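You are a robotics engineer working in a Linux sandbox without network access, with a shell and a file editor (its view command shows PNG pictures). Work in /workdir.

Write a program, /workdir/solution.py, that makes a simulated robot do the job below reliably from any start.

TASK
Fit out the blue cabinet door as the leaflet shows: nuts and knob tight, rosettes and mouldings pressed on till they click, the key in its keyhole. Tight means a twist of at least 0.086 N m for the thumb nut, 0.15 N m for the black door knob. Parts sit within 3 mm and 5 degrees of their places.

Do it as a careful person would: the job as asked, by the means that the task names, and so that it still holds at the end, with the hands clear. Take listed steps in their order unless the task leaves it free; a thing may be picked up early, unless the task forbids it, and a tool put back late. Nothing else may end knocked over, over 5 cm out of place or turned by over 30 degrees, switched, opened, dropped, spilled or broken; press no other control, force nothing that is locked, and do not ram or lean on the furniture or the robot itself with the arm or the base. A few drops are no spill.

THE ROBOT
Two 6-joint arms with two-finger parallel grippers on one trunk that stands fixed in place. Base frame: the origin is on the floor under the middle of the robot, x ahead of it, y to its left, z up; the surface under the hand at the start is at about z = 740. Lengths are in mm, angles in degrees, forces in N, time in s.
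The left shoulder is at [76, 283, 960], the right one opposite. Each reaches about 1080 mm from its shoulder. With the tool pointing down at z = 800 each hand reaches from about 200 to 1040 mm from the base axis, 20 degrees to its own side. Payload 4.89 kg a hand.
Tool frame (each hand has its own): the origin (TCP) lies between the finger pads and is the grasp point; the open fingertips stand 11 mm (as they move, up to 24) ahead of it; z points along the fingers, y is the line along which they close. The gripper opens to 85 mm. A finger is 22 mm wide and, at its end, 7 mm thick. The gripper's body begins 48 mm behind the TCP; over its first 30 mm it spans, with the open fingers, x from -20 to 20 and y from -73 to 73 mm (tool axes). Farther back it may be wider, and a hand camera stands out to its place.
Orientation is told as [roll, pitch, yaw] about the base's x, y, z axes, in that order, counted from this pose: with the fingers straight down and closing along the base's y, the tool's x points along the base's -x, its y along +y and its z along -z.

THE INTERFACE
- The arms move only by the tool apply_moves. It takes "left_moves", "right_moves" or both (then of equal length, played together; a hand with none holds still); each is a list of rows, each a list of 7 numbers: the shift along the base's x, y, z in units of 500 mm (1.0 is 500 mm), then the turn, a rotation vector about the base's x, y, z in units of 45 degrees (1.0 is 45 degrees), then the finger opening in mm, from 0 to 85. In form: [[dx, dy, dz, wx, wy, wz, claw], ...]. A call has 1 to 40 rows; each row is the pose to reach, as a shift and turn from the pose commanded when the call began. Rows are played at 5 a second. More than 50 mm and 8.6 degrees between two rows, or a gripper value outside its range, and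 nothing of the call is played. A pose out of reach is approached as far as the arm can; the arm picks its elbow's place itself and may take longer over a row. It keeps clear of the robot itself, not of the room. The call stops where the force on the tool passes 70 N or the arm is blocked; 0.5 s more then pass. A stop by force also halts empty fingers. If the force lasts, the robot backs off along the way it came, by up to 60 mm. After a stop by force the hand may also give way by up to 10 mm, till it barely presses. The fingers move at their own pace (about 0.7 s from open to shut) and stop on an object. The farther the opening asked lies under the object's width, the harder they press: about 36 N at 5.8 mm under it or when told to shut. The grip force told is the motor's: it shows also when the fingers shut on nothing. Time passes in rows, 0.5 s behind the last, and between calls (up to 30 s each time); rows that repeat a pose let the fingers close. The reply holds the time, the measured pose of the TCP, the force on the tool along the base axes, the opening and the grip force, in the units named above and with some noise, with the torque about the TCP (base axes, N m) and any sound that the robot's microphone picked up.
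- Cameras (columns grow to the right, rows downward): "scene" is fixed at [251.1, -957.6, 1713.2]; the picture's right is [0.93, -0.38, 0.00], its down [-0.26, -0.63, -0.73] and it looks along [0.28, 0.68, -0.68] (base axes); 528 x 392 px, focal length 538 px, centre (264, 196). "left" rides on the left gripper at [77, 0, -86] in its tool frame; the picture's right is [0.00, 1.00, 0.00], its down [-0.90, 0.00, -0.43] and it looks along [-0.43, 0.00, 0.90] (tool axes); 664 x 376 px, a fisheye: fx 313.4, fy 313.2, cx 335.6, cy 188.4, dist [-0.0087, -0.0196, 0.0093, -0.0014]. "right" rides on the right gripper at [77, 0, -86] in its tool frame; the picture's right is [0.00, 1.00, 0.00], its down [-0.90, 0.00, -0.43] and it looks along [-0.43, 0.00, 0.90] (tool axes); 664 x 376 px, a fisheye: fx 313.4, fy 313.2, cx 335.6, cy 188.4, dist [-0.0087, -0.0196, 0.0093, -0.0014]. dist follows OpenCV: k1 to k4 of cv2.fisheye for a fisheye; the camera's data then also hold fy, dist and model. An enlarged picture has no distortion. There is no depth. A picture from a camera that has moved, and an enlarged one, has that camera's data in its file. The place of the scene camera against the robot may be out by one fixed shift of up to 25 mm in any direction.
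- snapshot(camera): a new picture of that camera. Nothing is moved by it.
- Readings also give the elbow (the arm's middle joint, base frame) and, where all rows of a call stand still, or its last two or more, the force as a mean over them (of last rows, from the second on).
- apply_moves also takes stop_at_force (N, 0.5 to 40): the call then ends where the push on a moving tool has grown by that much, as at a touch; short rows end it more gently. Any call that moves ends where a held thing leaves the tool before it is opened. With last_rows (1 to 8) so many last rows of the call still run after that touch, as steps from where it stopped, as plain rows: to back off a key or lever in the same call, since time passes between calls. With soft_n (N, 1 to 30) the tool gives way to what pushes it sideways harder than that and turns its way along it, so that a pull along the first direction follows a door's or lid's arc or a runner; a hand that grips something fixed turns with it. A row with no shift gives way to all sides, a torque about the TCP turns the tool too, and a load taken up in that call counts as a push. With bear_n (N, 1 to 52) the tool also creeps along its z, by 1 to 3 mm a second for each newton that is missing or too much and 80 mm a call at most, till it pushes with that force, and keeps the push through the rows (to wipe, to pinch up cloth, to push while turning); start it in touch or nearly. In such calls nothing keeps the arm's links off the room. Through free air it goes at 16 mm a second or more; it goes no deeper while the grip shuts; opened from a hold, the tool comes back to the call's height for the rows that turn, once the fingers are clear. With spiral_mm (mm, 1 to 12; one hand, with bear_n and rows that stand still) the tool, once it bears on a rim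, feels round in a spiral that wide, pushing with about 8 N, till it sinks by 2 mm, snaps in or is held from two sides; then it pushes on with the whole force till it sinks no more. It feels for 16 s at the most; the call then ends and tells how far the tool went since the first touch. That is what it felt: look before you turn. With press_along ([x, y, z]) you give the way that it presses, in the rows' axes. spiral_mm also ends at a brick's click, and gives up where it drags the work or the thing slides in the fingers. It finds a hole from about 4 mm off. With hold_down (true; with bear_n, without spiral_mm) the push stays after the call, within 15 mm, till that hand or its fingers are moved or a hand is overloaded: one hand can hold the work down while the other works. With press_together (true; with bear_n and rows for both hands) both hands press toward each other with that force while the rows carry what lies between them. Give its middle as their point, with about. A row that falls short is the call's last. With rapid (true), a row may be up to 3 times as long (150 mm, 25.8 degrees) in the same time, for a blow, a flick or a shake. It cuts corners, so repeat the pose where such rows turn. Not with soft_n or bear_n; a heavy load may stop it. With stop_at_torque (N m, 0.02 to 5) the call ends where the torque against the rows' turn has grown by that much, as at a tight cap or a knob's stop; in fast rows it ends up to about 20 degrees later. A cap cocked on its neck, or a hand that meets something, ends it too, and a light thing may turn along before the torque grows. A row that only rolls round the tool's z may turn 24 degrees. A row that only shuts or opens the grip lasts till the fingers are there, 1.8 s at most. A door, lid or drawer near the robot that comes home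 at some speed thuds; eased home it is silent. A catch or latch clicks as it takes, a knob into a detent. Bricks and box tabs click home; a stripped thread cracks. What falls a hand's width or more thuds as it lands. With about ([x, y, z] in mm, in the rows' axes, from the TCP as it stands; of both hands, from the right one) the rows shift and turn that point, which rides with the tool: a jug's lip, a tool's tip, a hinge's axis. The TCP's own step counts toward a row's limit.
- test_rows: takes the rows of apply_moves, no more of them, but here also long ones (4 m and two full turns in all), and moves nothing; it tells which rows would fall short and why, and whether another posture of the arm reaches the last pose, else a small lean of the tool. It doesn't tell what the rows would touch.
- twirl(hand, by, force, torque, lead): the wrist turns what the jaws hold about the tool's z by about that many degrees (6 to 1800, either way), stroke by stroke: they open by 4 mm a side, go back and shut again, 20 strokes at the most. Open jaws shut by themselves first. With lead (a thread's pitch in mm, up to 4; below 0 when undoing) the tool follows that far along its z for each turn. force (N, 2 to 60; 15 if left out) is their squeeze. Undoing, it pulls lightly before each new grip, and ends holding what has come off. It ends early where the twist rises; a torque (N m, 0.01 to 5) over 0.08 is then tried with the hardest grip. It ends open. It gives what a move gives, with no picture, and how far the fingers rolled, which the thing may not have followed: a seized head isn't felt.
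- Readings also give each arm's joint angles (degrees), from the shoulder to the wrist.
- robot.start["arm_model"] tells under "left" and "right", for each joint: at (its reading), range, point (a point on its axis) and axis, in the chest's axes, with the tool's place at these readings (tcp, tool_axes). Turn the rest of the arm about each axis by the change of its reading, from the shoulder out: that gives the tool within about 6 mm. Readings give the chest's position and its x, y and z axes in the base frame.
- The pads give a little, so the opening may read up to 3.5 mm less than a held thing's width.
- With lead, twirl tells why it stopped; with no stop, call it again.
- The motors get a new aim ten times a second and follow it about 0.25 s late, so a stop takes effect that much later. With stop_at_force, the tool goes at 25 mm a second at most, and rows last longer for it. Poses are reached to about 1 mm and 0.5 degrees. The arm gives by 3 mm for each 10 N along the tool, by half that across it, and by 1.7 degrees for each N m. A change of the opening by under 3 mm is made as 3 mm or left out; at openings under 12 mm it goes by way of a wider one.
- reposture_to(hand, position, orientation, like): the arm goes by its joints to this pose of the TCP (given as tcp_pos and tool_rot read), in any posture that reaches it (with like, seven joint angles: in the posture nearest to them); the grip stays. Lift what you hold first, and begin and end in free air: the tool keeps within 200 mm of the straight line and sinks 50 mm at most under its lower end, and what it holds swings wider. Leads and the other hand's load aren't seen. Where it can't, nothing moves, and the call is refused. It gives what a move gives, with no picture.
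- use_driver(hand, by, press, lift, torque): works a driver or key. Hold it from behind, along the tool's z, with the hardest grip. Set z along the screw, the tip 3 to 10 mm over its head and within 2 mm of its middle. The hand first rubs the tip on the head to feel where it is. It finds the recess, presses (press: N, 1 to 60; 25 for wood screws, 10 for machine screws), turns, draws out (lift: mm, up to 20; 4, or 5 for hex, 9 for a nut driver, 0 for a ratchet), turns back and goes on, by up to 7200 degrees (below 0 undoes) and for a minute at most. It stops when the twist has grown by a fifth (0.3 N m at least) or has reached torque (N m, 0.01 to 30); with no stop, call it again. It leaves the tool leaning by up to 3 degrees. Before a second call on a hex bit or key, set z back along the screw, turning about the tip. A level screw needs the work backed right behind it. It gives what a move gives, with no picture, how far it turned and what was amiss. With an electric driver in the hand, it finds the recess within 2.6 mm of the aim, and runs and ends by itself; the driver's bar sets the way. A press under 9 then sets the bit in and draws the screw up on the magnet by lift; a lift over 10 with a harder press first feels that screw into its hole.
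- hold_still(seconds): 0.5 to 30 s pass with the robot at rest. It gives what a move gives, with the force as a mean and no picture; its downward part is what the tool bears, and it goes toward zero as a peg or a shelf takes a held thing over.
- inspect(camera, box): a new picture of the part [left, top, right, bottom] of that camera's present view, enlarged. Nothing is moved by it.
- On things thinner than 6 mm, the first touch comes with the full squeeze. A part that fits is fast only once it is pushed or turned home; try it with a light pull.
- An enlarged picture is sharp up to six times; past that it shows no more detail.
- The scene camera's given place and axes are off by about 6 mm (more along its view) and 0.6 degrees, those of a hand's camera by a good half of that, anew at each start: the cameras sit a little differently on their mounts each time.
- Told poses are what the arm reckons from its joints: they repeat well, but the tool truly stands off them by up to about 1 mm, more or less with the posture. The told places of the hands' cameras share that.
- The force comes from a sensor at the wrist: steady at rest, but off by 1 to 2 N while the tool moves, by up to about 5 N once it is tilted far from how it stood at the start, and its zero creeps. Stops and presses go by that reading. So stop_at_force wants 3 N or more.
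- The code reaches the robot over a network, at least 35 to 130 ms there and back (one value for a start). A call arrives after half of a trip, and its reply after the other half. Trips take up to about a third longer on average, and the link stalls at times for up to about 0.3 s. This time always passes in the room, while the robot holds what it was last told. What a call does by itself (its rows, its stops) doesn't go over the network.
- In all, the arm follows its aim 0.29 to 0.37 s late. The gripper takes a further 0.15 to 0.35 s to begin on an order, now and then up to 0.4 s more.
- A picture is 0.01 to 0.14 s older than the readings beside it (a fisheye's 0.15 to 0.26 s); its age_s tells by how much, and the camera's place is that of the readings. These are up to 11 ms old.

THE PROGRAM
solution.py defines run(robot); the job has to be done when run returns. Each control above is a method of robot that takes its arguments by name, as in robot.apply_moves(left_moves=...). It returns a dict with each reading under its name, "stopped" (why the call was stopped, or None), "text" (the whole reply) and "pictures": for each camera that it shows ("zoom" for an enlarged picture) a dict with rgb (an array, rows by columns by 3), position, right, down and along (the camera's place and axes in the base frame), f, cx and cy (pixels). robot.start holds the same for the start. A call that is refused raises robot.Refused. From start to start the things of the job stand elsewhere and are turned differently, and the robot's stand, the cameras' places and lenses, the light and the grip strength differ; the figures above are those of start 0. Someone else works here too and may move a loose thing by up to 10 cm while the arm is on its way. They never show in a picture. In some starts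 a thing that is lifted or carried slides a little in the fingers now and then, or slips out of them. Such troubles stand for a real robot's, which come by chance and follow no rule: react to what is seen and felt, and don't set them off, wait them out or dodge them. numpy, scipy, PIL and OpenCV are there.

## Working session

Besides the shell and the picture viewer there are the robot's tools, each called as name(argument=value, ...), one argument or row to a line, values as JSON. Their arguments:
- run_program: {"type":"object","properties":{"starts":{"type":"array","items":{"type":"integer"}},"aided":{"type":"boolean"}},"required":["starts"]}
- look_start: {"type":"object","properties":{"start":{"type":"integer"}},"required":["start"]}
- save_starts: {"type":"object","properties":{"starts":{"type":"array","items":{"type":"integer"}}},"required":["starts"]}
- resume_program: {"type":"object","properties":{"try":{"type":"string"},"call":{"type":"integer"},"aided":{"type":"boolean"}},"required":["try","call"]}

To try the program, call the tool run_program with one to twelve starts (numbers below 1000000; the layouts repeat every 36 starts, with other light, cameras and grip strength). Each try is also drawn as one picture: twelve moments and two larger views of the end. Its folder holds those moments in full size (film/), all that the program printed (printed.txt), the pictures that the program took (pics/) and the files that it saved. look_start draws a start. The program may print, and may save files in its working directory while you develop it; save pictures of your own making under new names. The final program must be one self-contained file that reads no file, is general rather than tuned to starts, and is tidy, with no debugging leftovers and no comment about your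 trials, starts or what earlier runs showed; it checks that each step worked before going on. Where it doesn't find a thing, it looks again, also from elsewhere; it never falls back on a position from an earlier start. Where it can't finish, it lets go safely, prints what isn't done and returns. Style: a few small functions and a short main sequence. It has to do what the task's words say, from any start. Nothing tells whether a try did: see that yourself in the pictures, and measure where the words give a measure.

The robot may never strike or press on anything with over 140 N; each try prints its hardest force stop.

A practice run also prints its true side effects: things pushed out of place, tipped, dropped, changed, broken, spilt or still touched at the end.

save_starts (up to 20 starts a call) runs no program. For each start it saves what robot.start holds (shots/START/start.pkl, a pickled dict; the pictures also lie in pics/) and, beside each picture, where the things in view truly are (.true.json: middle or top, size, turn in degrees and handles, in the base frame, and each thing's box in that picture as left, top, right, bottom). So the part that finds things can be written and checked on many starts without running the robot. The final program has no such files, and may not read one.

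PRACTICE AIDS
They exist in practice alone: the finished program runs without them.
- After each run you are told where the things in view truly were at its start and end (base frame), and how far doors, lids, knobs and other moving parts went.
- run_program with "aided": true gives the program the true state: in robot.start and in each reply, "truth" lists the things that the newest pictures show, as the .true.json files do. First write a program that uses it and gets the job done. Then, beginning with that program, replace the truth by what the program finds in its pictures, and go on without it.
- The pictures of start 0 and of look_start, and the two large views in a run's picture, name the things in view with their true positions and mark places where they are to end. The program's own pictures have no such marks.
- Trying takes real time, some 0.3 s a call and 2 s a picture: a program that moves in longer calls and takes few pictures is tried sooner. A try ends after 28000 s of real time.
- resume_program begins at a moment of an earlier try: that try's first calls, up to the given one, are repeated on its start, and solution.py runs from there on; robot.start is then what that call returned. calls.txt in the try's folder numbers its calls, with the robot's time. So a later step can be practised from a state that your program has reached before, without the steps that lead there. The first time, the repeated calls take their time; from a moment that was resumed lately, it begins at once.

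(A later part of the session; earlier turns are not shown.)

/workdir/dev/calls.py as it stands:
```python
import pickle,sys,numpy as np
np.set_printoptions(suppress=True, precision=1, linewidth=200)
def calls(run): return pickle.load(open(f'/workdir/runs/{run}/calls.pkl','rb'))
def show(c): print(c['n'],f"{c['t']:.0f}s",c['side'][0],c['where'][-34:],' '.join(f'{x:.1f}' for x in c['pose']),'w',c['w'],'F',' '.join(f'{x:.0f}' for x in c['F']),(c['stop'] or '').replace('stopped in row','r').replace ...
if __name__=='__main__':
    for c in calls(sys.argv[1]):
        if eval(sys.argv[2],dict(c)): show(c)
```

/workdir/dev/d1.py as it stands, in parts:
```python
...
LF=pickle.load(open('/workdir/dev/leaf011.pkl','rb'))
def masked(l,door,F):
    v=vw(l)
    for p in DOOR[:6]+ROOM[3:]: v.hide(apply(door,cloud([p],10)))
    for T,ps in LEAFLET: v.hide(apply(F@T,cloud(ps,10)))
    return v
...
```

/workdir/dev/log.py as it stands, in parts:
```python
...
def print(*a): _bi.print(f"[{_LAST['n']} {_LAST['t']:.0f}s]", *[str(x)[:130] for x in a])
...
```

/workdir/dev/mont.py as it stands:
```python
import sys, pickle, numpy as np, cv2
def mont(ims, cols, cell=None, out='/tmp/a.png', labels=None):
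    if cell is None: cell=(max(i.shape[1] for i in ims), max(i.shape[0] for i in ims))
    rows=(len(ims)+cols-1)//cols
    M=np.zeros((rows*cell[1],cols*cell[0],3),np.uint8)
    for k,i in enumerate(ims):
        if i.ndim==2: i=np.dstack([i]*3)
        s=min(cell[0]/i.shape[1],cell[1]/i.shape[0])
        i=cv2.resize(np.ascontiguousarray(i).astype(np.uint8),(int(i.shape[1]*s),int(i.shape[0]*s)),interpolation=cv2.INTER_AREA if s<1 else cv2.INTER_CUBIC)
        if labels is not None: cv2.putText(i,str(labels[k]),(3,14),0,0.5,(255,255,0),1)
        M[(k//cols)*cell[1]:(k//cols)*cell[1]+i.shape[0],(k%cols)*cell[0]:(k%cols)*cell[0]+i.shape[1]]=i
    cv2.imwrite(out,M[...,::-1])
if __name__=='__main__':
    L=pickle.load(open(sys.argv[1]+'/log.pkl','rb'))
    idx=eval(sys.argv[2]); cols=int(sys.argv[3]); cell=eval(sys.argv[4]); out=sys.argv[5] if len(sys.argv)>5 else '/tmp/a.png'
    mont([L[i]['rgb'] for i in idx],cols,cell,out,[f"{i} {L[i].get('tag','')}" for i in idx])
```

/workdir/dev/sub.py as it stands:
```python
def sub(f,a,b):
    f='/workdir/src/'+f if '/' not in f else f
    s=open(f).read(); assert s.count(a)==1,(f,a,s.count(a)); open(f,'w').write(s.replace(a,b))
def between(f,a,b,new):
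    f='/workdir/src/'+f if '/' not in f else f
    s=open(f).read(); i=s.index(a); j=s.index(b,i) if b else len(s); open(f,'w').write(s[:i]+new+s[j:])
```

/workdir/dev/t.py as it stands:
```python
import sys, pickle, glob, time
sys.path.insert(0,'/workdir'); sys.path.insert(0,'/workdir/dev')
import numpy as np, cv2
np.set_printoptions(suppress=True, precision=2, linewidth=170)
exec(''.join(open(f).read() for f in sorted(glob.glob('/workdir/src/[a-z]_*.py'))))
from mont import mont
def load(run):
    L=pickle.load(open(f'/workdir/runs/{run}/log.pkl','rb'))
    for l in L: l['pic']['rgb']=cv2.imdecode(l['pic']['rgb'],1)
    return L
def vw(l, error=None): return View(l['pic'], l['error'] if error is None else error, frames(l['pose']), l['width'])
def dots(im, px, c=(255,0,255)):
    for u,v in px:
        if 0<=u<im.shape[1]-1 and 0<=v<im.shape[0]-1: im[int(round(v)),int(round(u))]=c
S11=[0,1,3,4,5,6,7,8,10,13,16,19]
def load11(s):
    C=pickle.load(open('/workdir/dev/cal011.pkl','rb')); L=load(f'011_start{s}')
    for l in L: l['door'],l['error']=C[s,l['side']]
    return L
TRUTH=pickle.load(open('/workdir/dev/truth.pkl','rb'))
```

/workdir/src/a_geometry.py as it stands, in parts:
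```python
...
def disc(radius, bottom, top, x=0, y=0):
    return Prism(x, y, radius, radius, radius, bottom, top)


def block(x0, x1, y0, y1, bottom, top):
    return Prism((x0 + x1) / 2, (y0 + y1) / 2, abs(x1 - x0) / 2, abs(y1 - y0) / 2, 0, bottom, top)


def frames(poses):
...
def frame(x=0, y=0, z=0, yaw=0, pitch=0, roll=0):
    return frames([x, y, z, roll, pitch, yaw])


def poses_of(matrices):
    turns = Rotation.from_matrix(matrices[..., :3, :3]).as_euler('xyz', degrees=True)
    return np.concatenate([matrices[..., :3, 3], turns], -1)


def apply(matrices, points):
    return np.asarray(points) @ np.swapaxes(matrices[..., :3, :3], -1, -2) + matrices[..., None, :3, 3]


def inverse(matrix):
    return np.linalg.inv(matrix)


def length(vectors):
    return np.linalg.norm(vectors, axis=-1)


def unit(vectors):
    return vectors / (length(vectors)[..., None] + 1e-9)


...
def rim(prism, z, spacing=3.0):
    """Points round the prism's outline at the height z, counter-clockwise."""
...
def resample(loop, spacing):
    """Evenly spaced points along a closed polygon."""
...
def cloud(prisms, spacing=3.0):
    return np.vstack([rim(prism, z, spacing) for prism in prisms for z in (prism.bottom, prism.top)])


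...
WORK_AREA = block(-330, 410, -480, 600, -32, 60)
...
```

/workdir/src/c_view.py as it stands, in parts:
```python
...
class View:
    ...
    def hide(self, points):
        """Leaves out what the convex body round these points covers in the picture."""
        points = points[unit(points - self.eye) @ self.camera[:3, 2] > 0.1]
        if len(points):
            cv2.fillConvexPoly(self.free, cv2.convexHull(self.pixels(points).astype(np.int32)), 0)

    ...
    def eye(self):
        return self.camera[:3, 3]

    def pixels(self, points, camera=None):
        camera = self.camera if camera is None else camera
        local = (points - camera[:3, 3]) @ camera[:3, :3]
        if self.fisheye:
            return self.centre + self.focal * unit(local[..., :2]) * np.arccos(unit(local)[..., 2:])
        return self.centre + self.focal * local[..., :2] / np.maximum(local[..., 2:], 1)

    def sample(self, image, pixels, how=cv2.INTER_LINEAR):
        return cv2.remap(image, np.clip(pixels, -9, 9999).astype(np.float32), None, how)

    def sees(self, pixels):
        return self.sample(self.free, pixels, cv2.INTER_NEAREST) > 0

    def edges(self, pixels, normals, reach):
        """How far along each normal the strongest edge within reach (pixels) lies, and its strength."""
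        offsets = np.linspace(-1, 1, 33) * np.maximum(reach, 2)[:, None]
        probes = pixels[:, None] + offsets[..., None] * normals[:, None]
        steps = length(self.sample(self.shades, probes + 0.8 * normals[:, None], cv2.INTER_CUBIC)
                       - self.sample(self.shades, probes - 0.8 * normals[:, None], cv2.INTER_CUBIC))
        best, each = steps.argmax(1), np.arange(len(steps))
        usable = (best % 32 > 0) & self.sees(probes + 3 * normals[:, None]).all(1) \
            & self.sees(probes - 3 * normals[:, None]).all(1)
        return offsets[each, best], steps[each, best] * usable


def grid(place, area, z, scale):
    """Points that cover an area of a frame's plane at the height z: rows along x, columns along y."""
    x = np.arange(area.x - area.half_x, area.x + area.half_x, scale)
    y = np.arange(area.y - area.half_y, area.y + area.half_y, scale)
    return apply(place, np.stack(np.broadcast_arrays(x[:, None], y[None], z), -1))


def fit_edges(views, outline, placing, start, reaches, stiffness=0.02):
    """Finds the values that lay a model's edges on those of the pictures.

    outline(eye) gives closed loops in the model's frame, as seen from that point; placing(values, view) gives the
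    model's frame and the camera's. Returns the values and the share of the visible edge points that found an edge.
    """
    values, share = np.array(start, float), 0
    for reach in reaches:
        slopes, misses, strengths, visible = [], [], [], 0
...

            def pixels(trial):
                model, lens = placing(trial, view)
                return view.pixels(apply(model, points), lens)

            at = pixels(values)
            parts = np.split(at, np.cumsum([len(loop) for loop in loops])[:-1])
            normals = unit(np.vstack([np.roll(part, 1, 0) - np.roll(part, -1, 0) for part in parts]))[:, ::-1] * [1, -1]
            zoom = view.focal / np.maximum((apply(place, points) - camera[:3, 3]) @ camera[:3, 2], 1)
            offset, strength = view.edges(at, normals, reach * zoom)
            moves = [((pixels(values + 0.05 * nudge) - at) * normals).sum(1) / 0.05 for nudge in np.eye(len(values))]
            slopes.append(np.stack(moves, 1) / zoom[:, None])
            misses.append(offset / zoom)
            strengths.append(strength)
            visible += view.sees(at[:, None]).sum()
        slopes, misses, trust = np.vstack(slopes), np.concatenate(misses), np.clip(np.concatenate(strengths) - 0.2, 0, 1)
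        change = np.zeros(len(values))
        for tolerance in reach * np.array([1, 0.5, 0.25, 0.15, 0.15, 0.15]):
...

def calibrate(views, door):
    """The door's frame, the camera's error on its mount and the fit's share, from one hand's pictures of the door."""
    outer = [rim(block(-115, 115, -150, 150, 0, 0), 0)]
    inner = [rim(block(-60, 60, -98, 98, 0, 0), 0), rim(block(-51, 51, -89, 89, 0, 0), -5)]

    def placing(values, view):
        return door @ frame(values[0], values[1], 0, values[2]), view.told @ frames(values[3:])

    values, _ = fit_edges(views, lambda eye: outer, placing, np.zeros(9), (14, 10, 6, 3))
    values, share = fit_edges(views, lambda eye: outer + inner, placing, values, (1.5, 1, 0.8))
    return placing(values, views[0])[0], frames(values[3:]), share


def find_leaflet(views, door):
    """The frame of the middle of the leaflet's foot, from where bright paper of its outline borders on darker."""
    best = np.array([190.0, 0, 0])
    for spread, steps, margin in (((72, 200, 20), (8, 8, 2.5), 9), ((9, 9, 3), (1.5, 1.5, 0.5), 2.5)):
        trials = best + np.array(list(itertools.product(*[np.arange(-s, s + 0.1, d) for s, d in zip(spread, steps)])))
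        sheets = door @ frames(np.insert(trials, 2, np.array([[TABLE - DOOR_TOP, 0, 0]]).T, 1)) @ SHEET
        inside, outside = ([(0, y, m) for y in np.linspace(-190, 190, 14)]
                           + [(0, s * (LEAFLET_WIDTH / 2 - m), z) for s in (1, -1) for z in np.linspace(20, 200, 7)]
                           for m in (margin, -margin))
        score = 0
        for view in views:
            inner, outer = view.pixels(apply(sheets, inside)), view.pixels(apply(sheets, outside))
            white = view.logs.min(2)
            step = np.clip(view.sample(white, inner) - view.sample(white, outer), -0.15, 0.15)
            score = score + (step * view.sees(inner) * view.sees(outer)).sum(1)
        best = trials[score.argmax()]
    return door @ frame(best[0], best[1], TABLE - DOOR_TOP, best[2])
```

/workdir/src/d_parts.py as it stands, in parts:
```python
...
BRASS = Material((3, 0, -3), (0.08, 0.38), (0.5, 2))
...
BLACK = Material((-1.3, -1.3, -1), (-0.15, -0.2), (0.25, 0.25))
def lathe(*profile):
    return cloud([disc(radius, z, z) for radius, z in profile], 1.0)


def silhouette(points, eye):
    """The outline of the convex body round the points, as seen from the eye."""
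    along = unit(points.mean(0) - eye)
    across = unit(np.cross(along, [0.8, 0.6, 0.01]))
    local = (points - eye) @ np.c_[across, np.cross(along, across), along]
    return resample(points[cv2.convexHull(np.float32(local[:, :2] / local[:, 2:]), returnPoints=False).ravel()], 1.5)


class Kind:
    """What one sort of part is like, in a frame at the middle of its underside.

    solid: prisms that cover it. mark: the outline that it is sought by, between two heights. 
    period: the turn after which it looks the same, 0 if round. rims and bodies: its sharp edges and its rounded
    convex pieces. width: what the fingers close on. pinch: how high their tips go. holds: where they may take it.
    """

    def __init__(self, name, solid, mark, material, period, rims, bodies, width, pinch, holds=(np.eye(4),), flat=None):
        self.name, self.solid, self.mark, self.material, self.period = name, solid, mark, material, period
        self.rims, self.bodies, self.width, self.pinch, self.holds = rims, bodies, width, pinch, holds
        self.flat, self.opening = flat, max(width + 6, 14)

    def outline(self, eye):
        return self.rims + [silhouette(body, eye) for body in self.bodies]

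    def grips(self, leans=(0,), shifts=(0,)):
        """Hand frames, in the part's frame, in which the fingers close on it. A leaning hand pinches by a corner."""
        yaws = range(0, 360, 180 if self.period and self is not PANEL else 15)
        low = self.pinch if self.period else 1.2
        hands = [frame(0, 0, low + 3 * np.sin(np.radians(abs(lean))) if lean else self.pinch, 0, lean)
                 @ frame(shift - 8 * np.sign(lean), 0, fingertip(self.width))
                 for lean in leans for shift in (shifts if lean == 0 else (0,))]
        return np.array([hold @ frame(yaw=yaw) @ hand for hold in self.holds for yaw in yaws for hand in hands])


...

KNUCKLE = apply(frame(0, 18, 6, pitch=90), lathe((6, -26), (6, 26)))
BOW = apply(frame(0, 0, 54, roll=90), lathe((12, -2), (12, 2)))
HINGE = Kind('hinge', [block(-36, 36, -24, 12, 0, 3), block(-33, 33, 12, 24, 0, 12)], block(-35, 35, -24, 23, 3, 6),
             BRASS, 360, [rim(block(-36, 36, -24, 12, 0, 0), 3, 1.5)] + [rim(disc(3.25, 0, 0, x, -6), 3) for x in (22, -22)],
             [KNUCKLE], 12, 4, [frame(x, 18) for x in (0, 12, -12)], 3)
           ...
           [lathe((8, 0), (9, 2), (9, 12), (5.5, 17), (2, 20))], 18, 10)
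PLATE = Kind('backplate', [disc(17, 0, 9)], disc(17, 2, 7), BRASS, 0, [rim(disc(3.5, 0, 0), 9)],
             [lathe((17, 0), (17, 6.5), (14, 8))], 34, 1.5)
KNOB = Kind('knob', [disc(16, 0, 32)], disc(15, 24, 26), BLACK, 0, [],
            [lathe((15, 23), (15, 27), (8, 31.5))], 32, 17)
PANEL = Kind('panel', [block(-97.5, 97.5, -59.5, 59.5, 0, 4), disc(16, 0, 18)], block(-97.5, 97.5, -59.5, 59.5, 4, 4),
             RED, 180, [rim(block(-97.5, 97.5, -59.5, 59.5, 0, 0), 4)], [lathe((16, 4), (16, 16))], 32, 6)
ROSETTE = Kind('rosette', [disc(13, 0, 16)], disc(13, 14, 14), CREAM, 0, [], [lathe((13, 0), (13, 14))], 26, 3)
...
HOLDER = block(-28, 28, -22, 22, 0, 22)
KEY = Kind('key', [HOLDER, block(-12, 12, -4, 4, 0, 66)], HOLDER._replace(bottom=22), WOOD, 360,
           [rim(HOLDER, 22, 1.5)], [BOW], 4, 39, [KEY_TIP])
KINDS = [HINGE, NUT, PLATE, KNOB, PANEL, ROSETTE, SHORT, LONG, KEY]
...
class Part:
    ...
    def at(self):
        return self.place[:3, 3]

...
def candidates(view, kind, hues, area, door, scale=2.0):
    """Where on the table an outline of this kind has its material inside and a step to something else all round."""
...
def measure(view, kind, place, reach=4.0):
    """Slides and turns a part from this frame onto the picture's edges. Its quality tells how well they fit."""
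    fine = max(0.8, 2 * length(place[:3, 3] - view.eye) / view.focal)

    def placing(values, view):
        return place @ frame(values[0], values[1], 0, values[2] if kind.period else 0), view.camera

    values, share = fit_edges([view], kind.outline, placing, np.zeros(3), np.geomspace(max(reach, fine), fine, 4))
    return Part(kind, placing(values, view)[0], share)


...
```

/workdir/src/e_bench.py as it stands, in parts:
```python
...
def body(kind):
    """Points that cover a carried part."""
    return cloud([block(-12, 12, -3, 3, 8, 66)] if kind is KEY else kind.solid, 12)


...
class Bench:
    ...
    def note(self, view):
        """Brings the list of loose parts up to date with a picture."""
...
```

View /workdir/runs/013_start0/film.png

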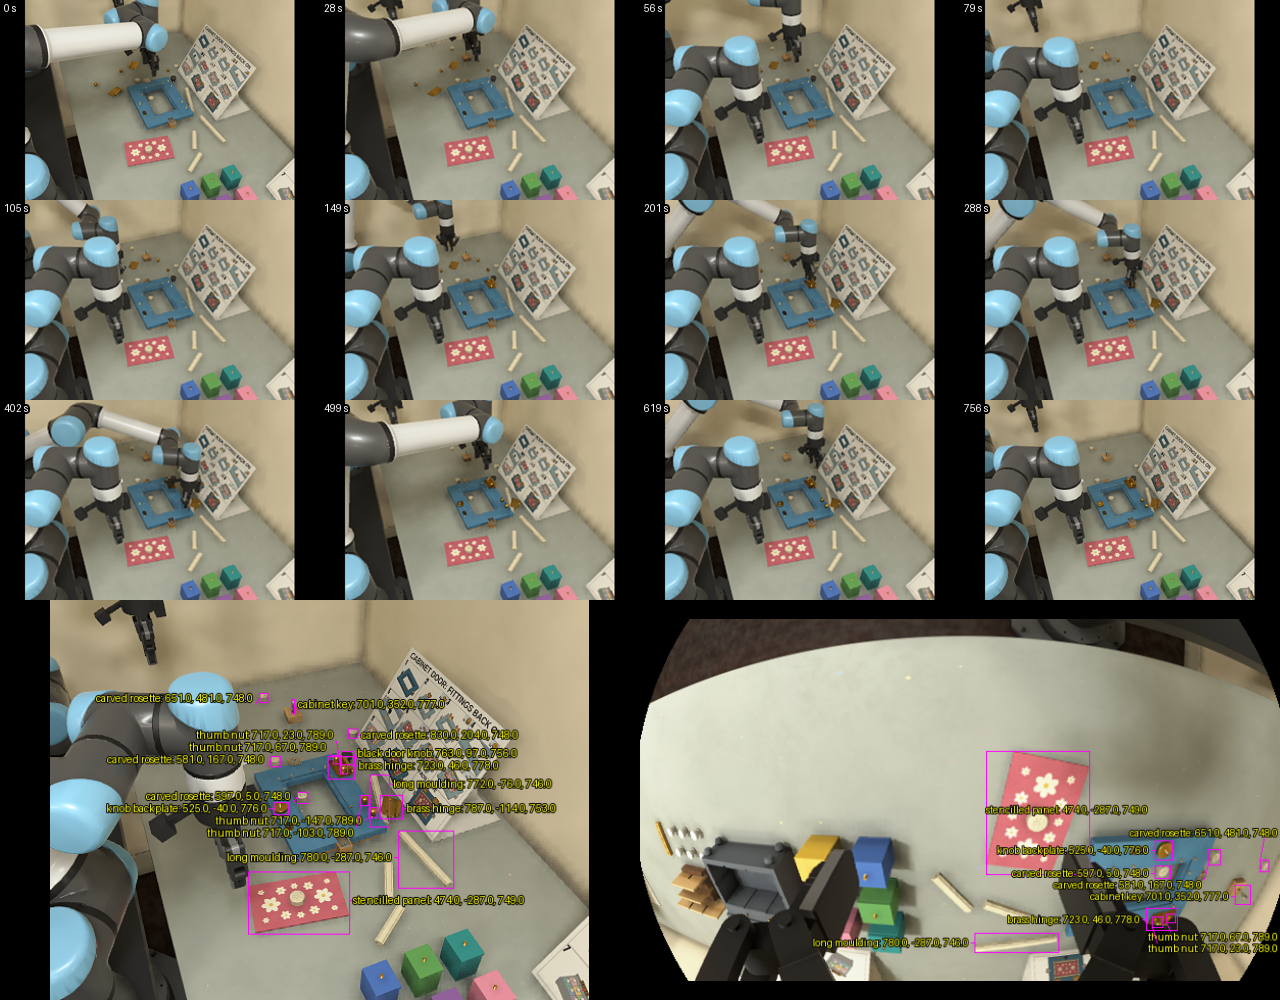

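```bash
cd /workdir/dev && cat > v.py <<'E'
from t import *
K={k.name:k for k in KINDS}
def crop(v,F,k,half,size=300,extra=(),at=None):
    loops=[apply(F,o) for o in k.outline(apply(inverse(F),[v.eye])[0])] if k else [F[None,:3,3]]
    px=v.pixels(np.vstack(loops)); c=px.mean(0) if at is None else v.pixels(np.array([at]))[0]; h=half*v.focal/length(v.eye-F[:3,3]); sc=size/2/h
    M=np.array([[sc,0,size/2-c[0]*sc],[0,sc,size/2-c[1]*sc]]); im=cv2.warpAffine(v.rgb,M,(size,size),flags=cv2.INTER_CUBIC); dots(im,px*sc+M[:,2])
    for e in extra: dots(im,v.pixels(e)*sc+M[:,2],(0,255,0))
    return im
E
cat > a1.py <<'E'
from v import *
L=load('013_start0')
for side in ('right','left'):
    l=[l for l in L if l['side']==side][-1]; print(side,poses_of(l['door']),poses_of(l['error']))
C=pickle.load(open('cal011.pkl','rb'))
for side in ('right','left'): print(side,[poses_of(x) for x in C[0,side]])
ims=[];lab=[]
for l in L:
    if l['tag']=='fit/install/picture' and l['step'] in (0,1,2) and l['width']<19 and abs(l['width']-K[l['plan'][0]].width)<2:
        v=vw(l); ims.append(v.rgb); lab.append(l['n'])
for l in L:
    if l['tag']=='fit/aim/picture' and l['step']==7 and len(ims)<6:
        v=vw(l); ims.append(crop(v,frame(763,97,740),KNOB,60,664)); lab.append(l['n'])
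mont(ims,3,(532,532),labels=lab)
E
python a1.py
```

```text
right [620.05 -40.36 772.     0.     0.     0.3 ] [ 2.45  0.08  2.42  0.23  0.02 -0.34]
left [618.97 -39.45 772.     0.     0.     0.32] [-2.6  -2.   -3.61 -0.05  0.02  0.24]
right [array([620.09, -40.39, 772.  ,   0.  ,   0.  ,   0.03]), array([ 2.65, -0.03,  2.34,  0.22, -0.07, -0.08])]
left [array([619.05, -39.61, 772.  ,   0.  ,   0.  ,  -0.04]), array([-2.07, -2.42, -3.63, -0.15, -0.13,  0.55])]Traceback (most recent call last):
  File "/workdir/dev/a1.py", line 14, in <module>
    mont(ims,3,(532,532),labels=lab)
    ~~~~^^^^^^^^^^^^^^^^^^^^^^^^^^^^
  File "/workdir/dev/mont.py", line 12, in mont
    cv2.imwrite(out,M[...,::-1])
    ~~~~~~~~~~~^^^^^^^^^^^^^^^^^
cv2.error: OpenCV(4.12.0) /io/opencv/modules/imgcodecs/src/loadsave.cpp:1146: error: (-215:Assertion failed) !_img.empty() in function 'imwrite'
```

View /tmp/a.png

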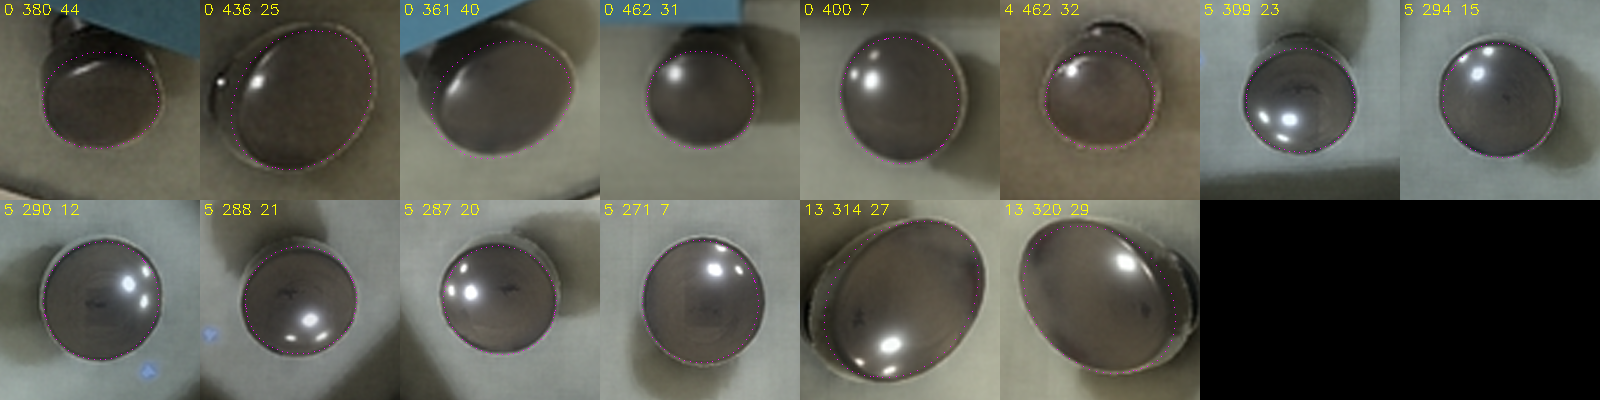

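```bash
cd /workdir/dev && sed -i "s#fit/install/picture#fit/install#; s#fit/aim/picture#fit/aim#" a1.py && python a1.py; cat c1.py
```

```text
right [620.05 -40.36 772.     0.     0.     0.3 ] [ 2.45  0.08  2.42  0.23  0.02 -0.34]
left [618.97 -39.45 772.     0.     0.     0.32] [-2.6  -2.   -3.61 -0.05  0.02  0.24]
right [array([620.09, -40.39, 772.  ,   0.  ,   0.  ,   0.03]), array([ 2.65, -0.03,  2.34,  0.22, -0.07, -0.08])]
left [array([619.05, -39.61, 772.  ,   0.  ,   0.  ,  -0.04]), array([-2.07, -2.42, -3.63, -0.15, -0.13,  0.55])]
from t import *
S=[0,1,3,4,5,6,7,8,10,13,16,19]; out={}
for s in S:
    L=load(f'011_start{s}'); res=[]
    for side in ('right','left'):
        ls=[l for l in L if l['side']==side]
        vs=[vw(ls[i],np.eye(4)) for i in (0,1,2,3,4,5,6)]
        d,e,sh=calibrate(vs,ls[-1]['door'])
        res+= [*poses_of(d)[[0,1,5]],sh]
        for l in ls: l['error']=e; l['door']=d
        out[s,side]=(d,e)
    print(s,np.array(res))
pickle.dump(out,open('/workdir/dev/cal011.pkl','wb'))
```

View /tmp/a.png

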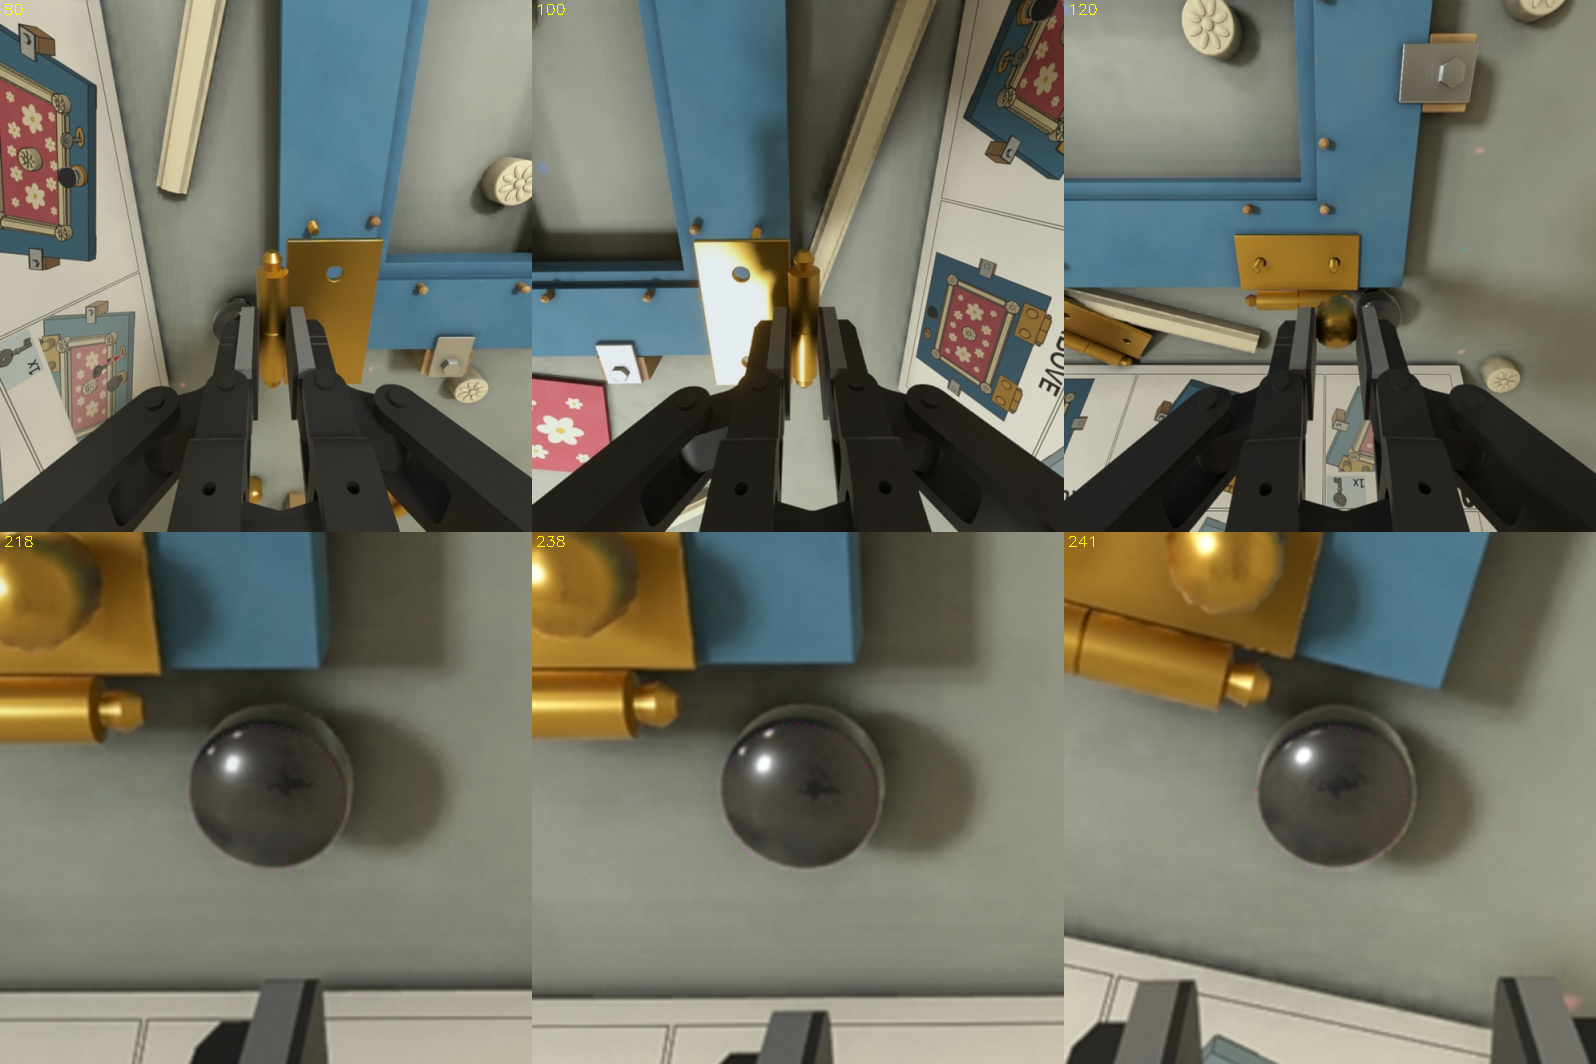

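```bash
cd /workdir/dev && cat > a2.py <<'E'
from v import *
import types
L=load('013_start0'); cal={}
for side in ('right','left'):
    ls=[l for l in L if l['side']==side and l['tag'].startswith('survey')]
    d,e,sh=calibrate([vw(l,np.eye(4)) for l in ls[:7]],ls[-1]['door']); cal[side]=d,e; print(poses_of(d),poses_of(e),sh)
def local(v,door):
    loops=[rim(block(-115,115,-150,150,0,0),0),rim(block(-60,60,-98,98,0,0),0)]
    return fit_edges([v],lambda eye:loops,lambda x,v:(door@frame(x[0],x[1],0,x[2]),v.camera),np.zeros(3),(2.5,1.5,1,0.8),0.5)
for l in L:
    if l['tag']=='fit/install' and abs(l['width']-K[l['plan'][0]].width)<2:
        d,e=cal[l['side']]; v=vw(l,e); k=K[l['plan'][0]]
        grip=inverse(l['plan'][3])@frames(l['target']); F=frames(l['pose'])@inverse(grip)
        p=measure(v,k,F,3); 
        v.hide(apply(F,body(k)))
        for n,G in l['fitted']: v.hide(apply(G,body(K[n])))
        print(l['n'],k.name,'inhand',poses_of(inverse(F)@p.place)[[0,1,5]],round(p.quality,2),'door',*local(v,d), l['pose'][5])
l=[l for l in L if l['n']==241][0]
B=Bench(types.SimpleNamespace(start=pickle.load(open('/workdir/shots/0/start.pkl','rb')))); B.door=l['door']; B.leaflet=l['leaflet']; B.fitted=[Part(K[n],F) for n,F in l['fitted']]
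v=vw(l); B.note(v); print([(p.kind.name,p.at,p.quality) for p in B.seen])
hues=v.logs[...,:2]-v.logs[...,1:]; table=v.pixels(grid(B.door,WORK_AREA,-32,6)); print(v.sees(table).sum()); hues-=np.median(v.sample(hues,table)[v.sees(table)],0)
print([(p.at,p.quality,measure(v,KNOB,p.place).quality) for p in candidates(v,KNOB,hues,WORK_AREA,B.door)])
mont([v.rgb*(v.free[...,None]*0.6+0.4),cv2.inRange(hues,BLACK.least,BLACK.most)],2)
E
python a2.py; cd ..; python dev/calls.py 013_start0 "2<step<7 and where.endswith(('install/stay'))"
```

```text
[620.   -40.36 772.     0.     0.     0.02] [ 2.71 -0.06  2.37  0.2  -0.08 -0.08] 0.7447601504316181
[618.98 -39.5  772.     0.     0.    -0.02] [-2.32 -2.34 -3.64 -0.11 -0.08  0.55] 0.7060335610590031
80 hinge inhand [-0.61  0.74  0.07] 0.53 door [ 0.26 -0.45 -0.05] 0.7565686083215428 90.09999999999997
100 hinge inhand [-1.62 -0.   -0.52] 0.6 door [0.71 0.   0.08] 0.7916384304271025 -89.80000000000001
120 thumb nut inhand [-1.54  0.3  -0.  ] 0.45 door [-0.06 -0.18 -0.04] 0.8020506887724905 0.3999999999999986
141 thumb nut inhand [-2.39  0.55 -0.  ] 0.55 door [-0.03 -0.16 -0.02] 0.8789316529002269 0.0
162 thumb nut inhand [ 1.33  0.43 -0.  ] 0.53 door [-0.31  0.14  0.01] 0.838969225324066 0.09999999999999076
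182 thumb nut inhand [-1.22 -0.61  0.  ] 0.38 door [-0.16 -0.11  0.08] 0.9119637652141291 0.49999999999998224
207 backplate inhand [ 0.24  0.17 -0.  ] 0.71 door [-0.83 -0.03 -0.07] 0.5239327352555072 0.4999999999999929
[('short moulding', array([783.15, -39.13, 740.  ]), np.float64(0.8661651539441311))]
1354
[(array([760.13, 109.35, 740.  ]), np.float64(0.6283867979049682), np.float64(0.22786900576423197)), (array([633.97, 136.63, 740.  ]), np.float64(0.4385235102971395), np.float64(0.18834560447269016))]
145 259s l fit/install/stay 717.2 23.1 814.0 -0.6 -0.4 0.5 w 17.7 F 0 -1 0 r 5 (left hand): it sank and bears again, or is held from two sides ['the left tool went since the first touch: [1.3, -0.9, -4.1]']
186 373s l fit/install/stay 717.5 -147.4 814.4 0.3 0.2 0.5 w 18.0 F -2 0 1 r 5 (left hand): it sank and bears again, or is held from two sides ['the left tool went since the first touch: [0.5, -0.6, 0.0]']
```

View /tmp/a.png

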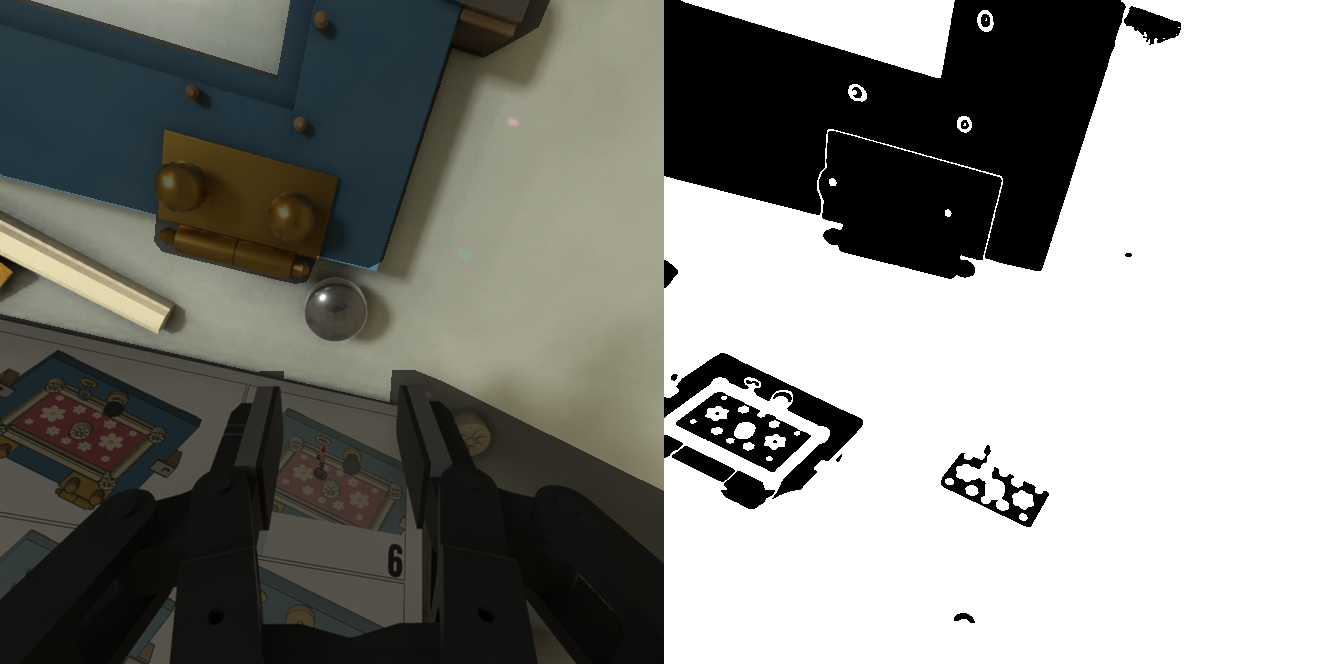

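```bash
cd /workdir/dev && cat > a3.py <<'E'
from v import *
L=load('013_start0'); cal={}
for side in ('right','left'):
    ls=[l for l in L if l['side']==side and l['tag'].startswith('survey')]
    d,e,sh=calibrate([vw(l,np.eye(4)) for l in ls[:7]],ls[-1]['door']); cal[side]=d,e
ims=[];lab=[];im2=[];lb2=[]
for i,l in enumerate(L):
    if l['tag']=='fit/install' and abs(l['width']-K[l['plan'][0]].width)<2 and len(ims)<4:
        d,e=cal[l['side']]; v=vw(l,e); k=K[l['plan'][0]]
        grip=inverse(l['plan'][3])@frames(l['target']); F=frames(l['pose'])@inverse(grip)
        ims.append(crop(v,F,k,45 if k is HINGE else 20,400)); lab.append(l['n'])
        a=L[i-1]; v=vw(a,e); p=measure(v,k,l['plan'][1]); tr=min(a['truth'],key=lambda t:length(p.at[:2]-t['centre'][:2]))
        im2.append(crop(v,p.place,k,45 if k is HINGE else 20,400)); lb2.append(f"{p.quality:.2f} {(p.at[:2]-tr['centre'][:2]).round(1)} {poses_of(inverse(l['plan'][1])@p.place)[[0,1,5]].round(1)}")
mont(ims+im2,4,labels=lab+lb2)
E
python a3.py
```

```text
(no output)
```

View /tmp/a.png

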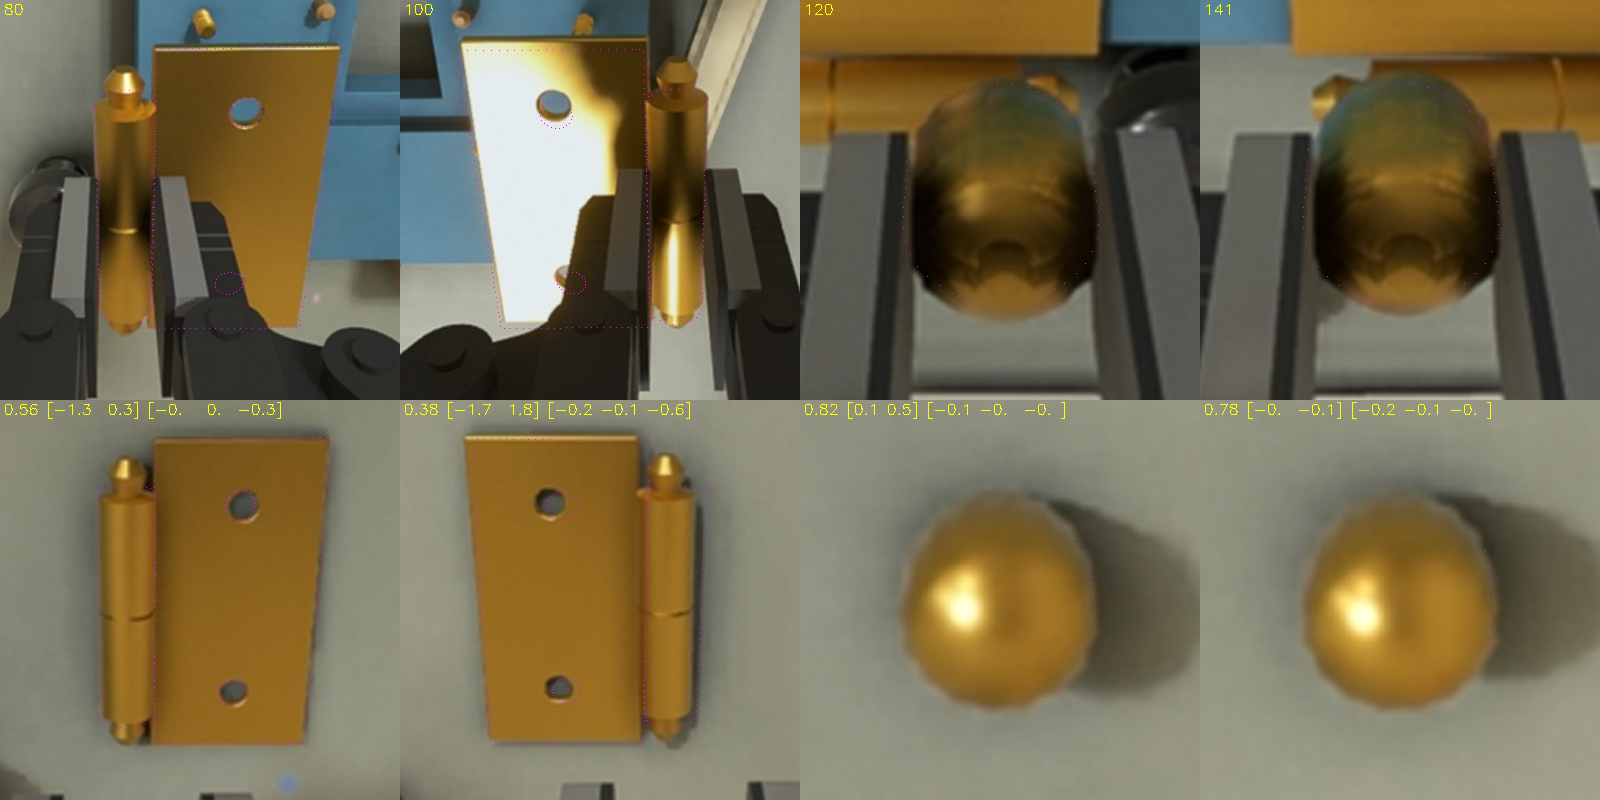

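```bash
cd /workdir && cp -r src /tmp/src_old && cat > dev/m3.py <<'E'
from d1 import *
import collections
if len(sys.argv)>1: exec(sys.argv[1])
rng=np.random.default_rng(0); R=collections.defaultdict(list)
for s in S11:
    L=load11(s); door=L[-1]['door']
    for l in L:
        v=masked(l,door,LF[s])
        for t_ in TRUTH[s]:
            k=[k for k in KINDS if t_['name'].endswith(k.name)]
            if not k: continue
            k=k[0]; F=frame(*t_['centre'][:2],740,t_['yaw'] if k.period else 0)
            if k is KEY: F=F@frame(1.3)
            if length(v.eye-F[:3,3])>420 or not v.sees(v.pixels(apply(F,cloud(k.solid)))[None]).all(): continue
            p=measure(v,k,F@frame(*rng.uniform(-1.8,1.8,2),0,rng.uniform(-2,2)*(k.period>0)*min(1,36/k.mark.half_x)))
            d=p.at-F[:3,3]; u=unit((F[:3,3]-v.eye)*[1,1,0])
            R[k.name].append([d@u,length(d),p.quality,abs(poses_of(inverse(F)@p.place)[5]),*poses_of(inverse(F)@p.place)[:2]])
for n,r in R.items():
    r=np.array(r); print(f'{n:15s} n={len(r):3d} away-bias {np.median(r[:,0]):.2f} local {np.median(r[:,4:],0)} err50/90/max {np.percentile(r[:,1],[50,90,100])} q10/50 {np.percentile(r[:,2],[10,50])} yaw90 {np.percentile(r[:,3],90):.2f}')
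E
cd dev; python m3.py; cd ..; python - <<'E'
import sys; sys.path.insert(0,'/workdir/dev')
from sub import *
between('c_view.py',"    def edges(self","def grid(",'''    def edges(self, pixels, normals, reach, colour):
        """How far along each normal the strongest edge within reach (pixels) lies, and its strength.

        colour: the weights of red, green and blue that should drop at the edge, or None for any change.
        """
        offsets = np.linspace(-1, 1, 33) * np.maximum(reach, 2)[:, None]
        probes = pixels[:, None] + offsets[..., None] * normals[:, None]
        drops = self.sample(self.shades, probes - 0.8 * normals[:, None], cv2.INTER_CUBIC) \\
            - self.sample(self.shades, probes + 0.8 * normals[:, None], cv2.INTER_CUBIC)
        steps = length(drops) if colour is None else drops @ unit(np.array(colour))
        best, each = steps.argmax(1), np.arange(len(steps))
        usable = (best % 32 > 0) & self.sees(probes + 3 * normals[:, None]).all(1) \\
            & self.sees(probes - 3 * normals[:, None]).all(1)
        return offsets[each, best], steps[each, best] * usable


''')
between('c_view.py',"def fit_edges(","            zoom = view.focal",'''def strokes(*loops):
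    """Each point of some closed loops, paired with one a little farther along its loop."""
    return np.vstack([np.stack([loop, loop + 0.1 * (np.roll(loop, -1, 0) - np.roll(loop, 1, 0))], 1) for loop in loops])


def fit_edges(views, outline, placing, start, reaches, colour=None, stiffness=0.02):
    """Finds the values that lay a model's edges on those of the pictures.

    outline(eye) gives strokes in the model's frame, counter-clockwise as seen from that point; placing(values, view)
    gives the model's frame and the camera's. Returns the values and the share of the visible edge that was found.
    """
    values, share = np.array(start, float), 0
    for reach in reaches:
        slopes, misses, strengths, visible = [], [], [], 0
        for view in views:
            place, camera = placing(values, view)
            points, farther = np.swapaxes(outline(apply(inverse(place), [camera[:3, 3]])[0]), 0, 1)

            def pixels(trial, points=points):
                model, lens = placing(trial, view)
                return view.pixels(apply(model, points), lens)

            at = pixels(values)
            normals = unit(pixels(values, farther) - at)[:, ::-1] * [-1, 1]
''')
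sub('c_view.py',"view.edges(at, normals, reach * zoom)","view.edges(at, normals, reach * zoom, colour)")
between('c_view.py',"def calibrate(","def find_leaflet(",'''DOOR_EDGE = strokes(rim(block(-115, 115, -150, 150, 0, 0), 0))
DOOR_EDGES = np.vstack([DOOR_EDGE, strokes(rim(block(-60, 60, -98, 98, 0, 0), 0), rim(block(-51, 51, -89, 89, 0, 0), -5))])


def calibrate(views, door):
    """The door's frame, the camera's error on its mount and the fit's share, from one hand's pictures of the door."""
    def placing(values, view):
        return door @ frame(values[0], values[1], 0, values[2]), view.told @ frames(values[3:])

    values, _ = fit_edges(views, lambda eye: DOOR_EDGE, placing, np.zeros(9), (14, 10, 6, 3))
    values, share = fit_edges(views, lambda eye: DOOR_EDGES, placing, values, (1.5, 1, 0.8))
    return placing(values, views[0])[0], frames(values[3:]), share


def door_shift(view, door):
    """By how much the door seems shifted from its frame in one close picture, which the arm's own error causes."""
    values, _ = fit_edges([view], lambda eye: DOOR_EDGES, lambda shift, view: (frame(*shift) @ door, view.camera),
                          np.zeros(2), (2, 1.2, 0.8), stiffness=1)
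    return frame(*values)


''')
between('d_parts.py',"def silhouette(","class Kind:",'''def silhouette(bodies, eye):
    """Strokes round the convex bodies that these sets of points span, as seen together from the eye."""
    along = unit(bodies[0].mean(0) - eye)
    across = unit(np.cross(along, [0.8, 0.6, 0.01]))

    def flat(points):
        local = (points - eye) @ np.c_[across, np.cross(across, along), along]
        return np.float32(local[:, :2] / local[:, 2:])

    hulls = [body[cv2.convexHull(flat(body), returnPoints=False).ravel()] for body in bodies]
    edges = []
    for hull in hulls:
        edge = strokes(resample(hull, 1.5))
        for other in (flat(other) for other in hulls if other is not hull):
            edge = edge[[cv2.pointPolygonTest(other, point.tolist(), True) < -0.003 for point in flat(edge[:, 0])]]
        edges.append(edge)
    return np.vstack(edges)


''')
sub('d_parts.py',"        return self.rims + [silhouette(body, eye) for body in self.bodies]","        return np.vstack([strokes(loop) for loop in self.rims] + ([silhouette(self.bodies, eye)] if self.bodies else []))")
sub('d_parts.py',"np.geomspace(max(reach, fine), fine, 4))","np.geomspace(max(reach, fine), fine, 4),\n                              kind.material.step)")
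between('d_parts.py',"KNUCKLE =","NUT = ",'''KNUCKLE = [apply(frame(0, 18, 6, pitch=90), lathe(*profile))
           for profile in (((6, -26), (6, 26)), ((2, -35), (4, -32), (4, 32), (2, 35)))]

HINGE = Kind('hinge', [block(-36, 36, -24, 12, 0, 3), block(-33, 33, 12, 24, 0, 12)], block(-35, 35, -24, 23, 3, 6),
             BRASS, 360, [rim(disc(3, 0, 0, x, -6), 1.5)[::-1] for x in (22, -22)],
             [np.array(list(itertools.product((-36, 36), (-24, 12), (0, 3.0))))] + KNUCKLE, 12, 4,
             [frame(x, 18) for x in (0, 12, -12)], 3)
''')
sub('d_parts.py',"[rim(disc(3.5, 0, 0), 9)],","[],")
sub('d_parts.py',"[lathe((16, 4), (16, 16))], 32, 6)","[], 32, 6)")
sub('d_parts.py',"[rim(HOLDER, 22, 1.5)], [BOW], 4","[], [np.array(list(itertools.product((-28, 28), (-22, 22), (0, 22.0))))], 4")
sub('/workdir/dev/v.py',"[apply(F,o) for o in k.outline(apply(inverse(F),[v.eye])[0])]","[apply(F,k.outline(apply(inverse(F),[v.eye])[0])[:,0])]")
E
cd dev; echo; python m3.py
```

```text
rosette         n= 93 away-bias -0.18 local [-0.24 -0.37] err50/90/max [0.8  1.51 4.59] q10/50 [0.69 0.79] yaw90 0.00
long moulding   n= 22 away-bias -0.10 local [ 0.27 -0.15] err50/90/max [0.72 1.28 1.9 ] q10/50 [0.95 1.  ] yaw90 0.51
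hinge           n= 26 away-bias 0.25 local [ 0.18 -0.04] err50/90/max [1.05 1.79 2.32] q10/50 [0.49 0.58] yaw90 0.68
thumb nut       n=109 away-bias 0.90 local [-0.1   0.81] err50/90/max [1.3  2.73 4.67] q10/50 [0.5  0.68] yaw90 0.00
knob            n= 24 away-bias -0.05 local [-0.07 -0.33] err50/90/max [0.71 1.08 1.43] q10/50 [0.54 0.65] yaw90 0.00
key             n= 15 away-bias 0.19 local [0.35 0.06] err50/90/max [0.95 1.39 1.59] q10/50 [0.75 0.84] yaw90 0.47
backplate       n= 21 away-bias 0.50 local [-0.42  0.57] err50/90/max [1.15 1.91 2.03] q10/50 [0.74 0.83] yaw90 0.00
panel           n=  7 away-bias -0.26 local [-0.38 -0.19] err50/90/max [0.77 1.68 2.41] q10/50 [0.85 0.93] yaw90 0.30

rosette         n= 93 away-bias -0.20 local [-0.24 -0.36] err50/90/max [0.79 1.46 4.63] q10/50 [0.59 0.77] yaw90 0.00
long moulding   n= 22 away-bias -0.10 local [ 0.28 -0.14] err50/90/max [0.73 1.26 1.88] q10/50 [0.95 1.  ] yaw90 0.52
hinge           n= 26 away-bias 0.24 local [ 0.15 -0.07] err50/90/max [0.85 1.58 2.23] q10/50 [0.53 0.6 ] yaw90 0.63
thumb nut       n=109 away-bias 1.69 local [-0.28  0.72] err50/90/max [1.78 2.85 4.57] q10/50 [0.58 0.66] yaw90 0.00
knob            n= 24 away-bias -0.39 local [-0.52 -0.56] err50/90/max [0.9  1.35 1.69] q10/50 [0.58 0.78] yaw90 0.00
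key             n= 15 away-bias 0.45 local [ 0.53 -0.02] err50/90/max [1.05 1.39 1.65] q10/50 [0.46 0.53] yaw90 0.51
backplate       n= 21 away-bias 0.73 local [-0.22  0.6 ] err50/90/max [1.03 2.02 2.5 ] q10/50 [0.72 0.86] yaw90 0.00
panel           n=  7 away-bias -0.24 local [-0.47 -0.12] err50/90/max [1.01 1.56 1.69] q10/50 [0.84 0.94] yaw90 0.33
```

```bash
cd /workdir/dev && sed -i 's/ims.append(crop(v,F,k,45 if k is HINGE else 20,400)); lab.append(l\[.n.\])/p=measure(v,k,F,3); ims.append(crop(v,p.place,k,45 if k is HINGE else 20,400)); lab.append(f"{p.quality:.2f} {poses_of(inverse(F)@p.place)[[0,1,5]].round(1)}")/' a3.py && python a3.py && python - <<'E'
import cv2
a=cv2.imread('/tmp/a.png'); cv2.imwrite('/tmp/a.png',cv2.resize(a[:,:800],None,fx=1.5,fy=1.5,interpolation=cv2.INTER_NEAREST))
E
```

```text
(no output)
```

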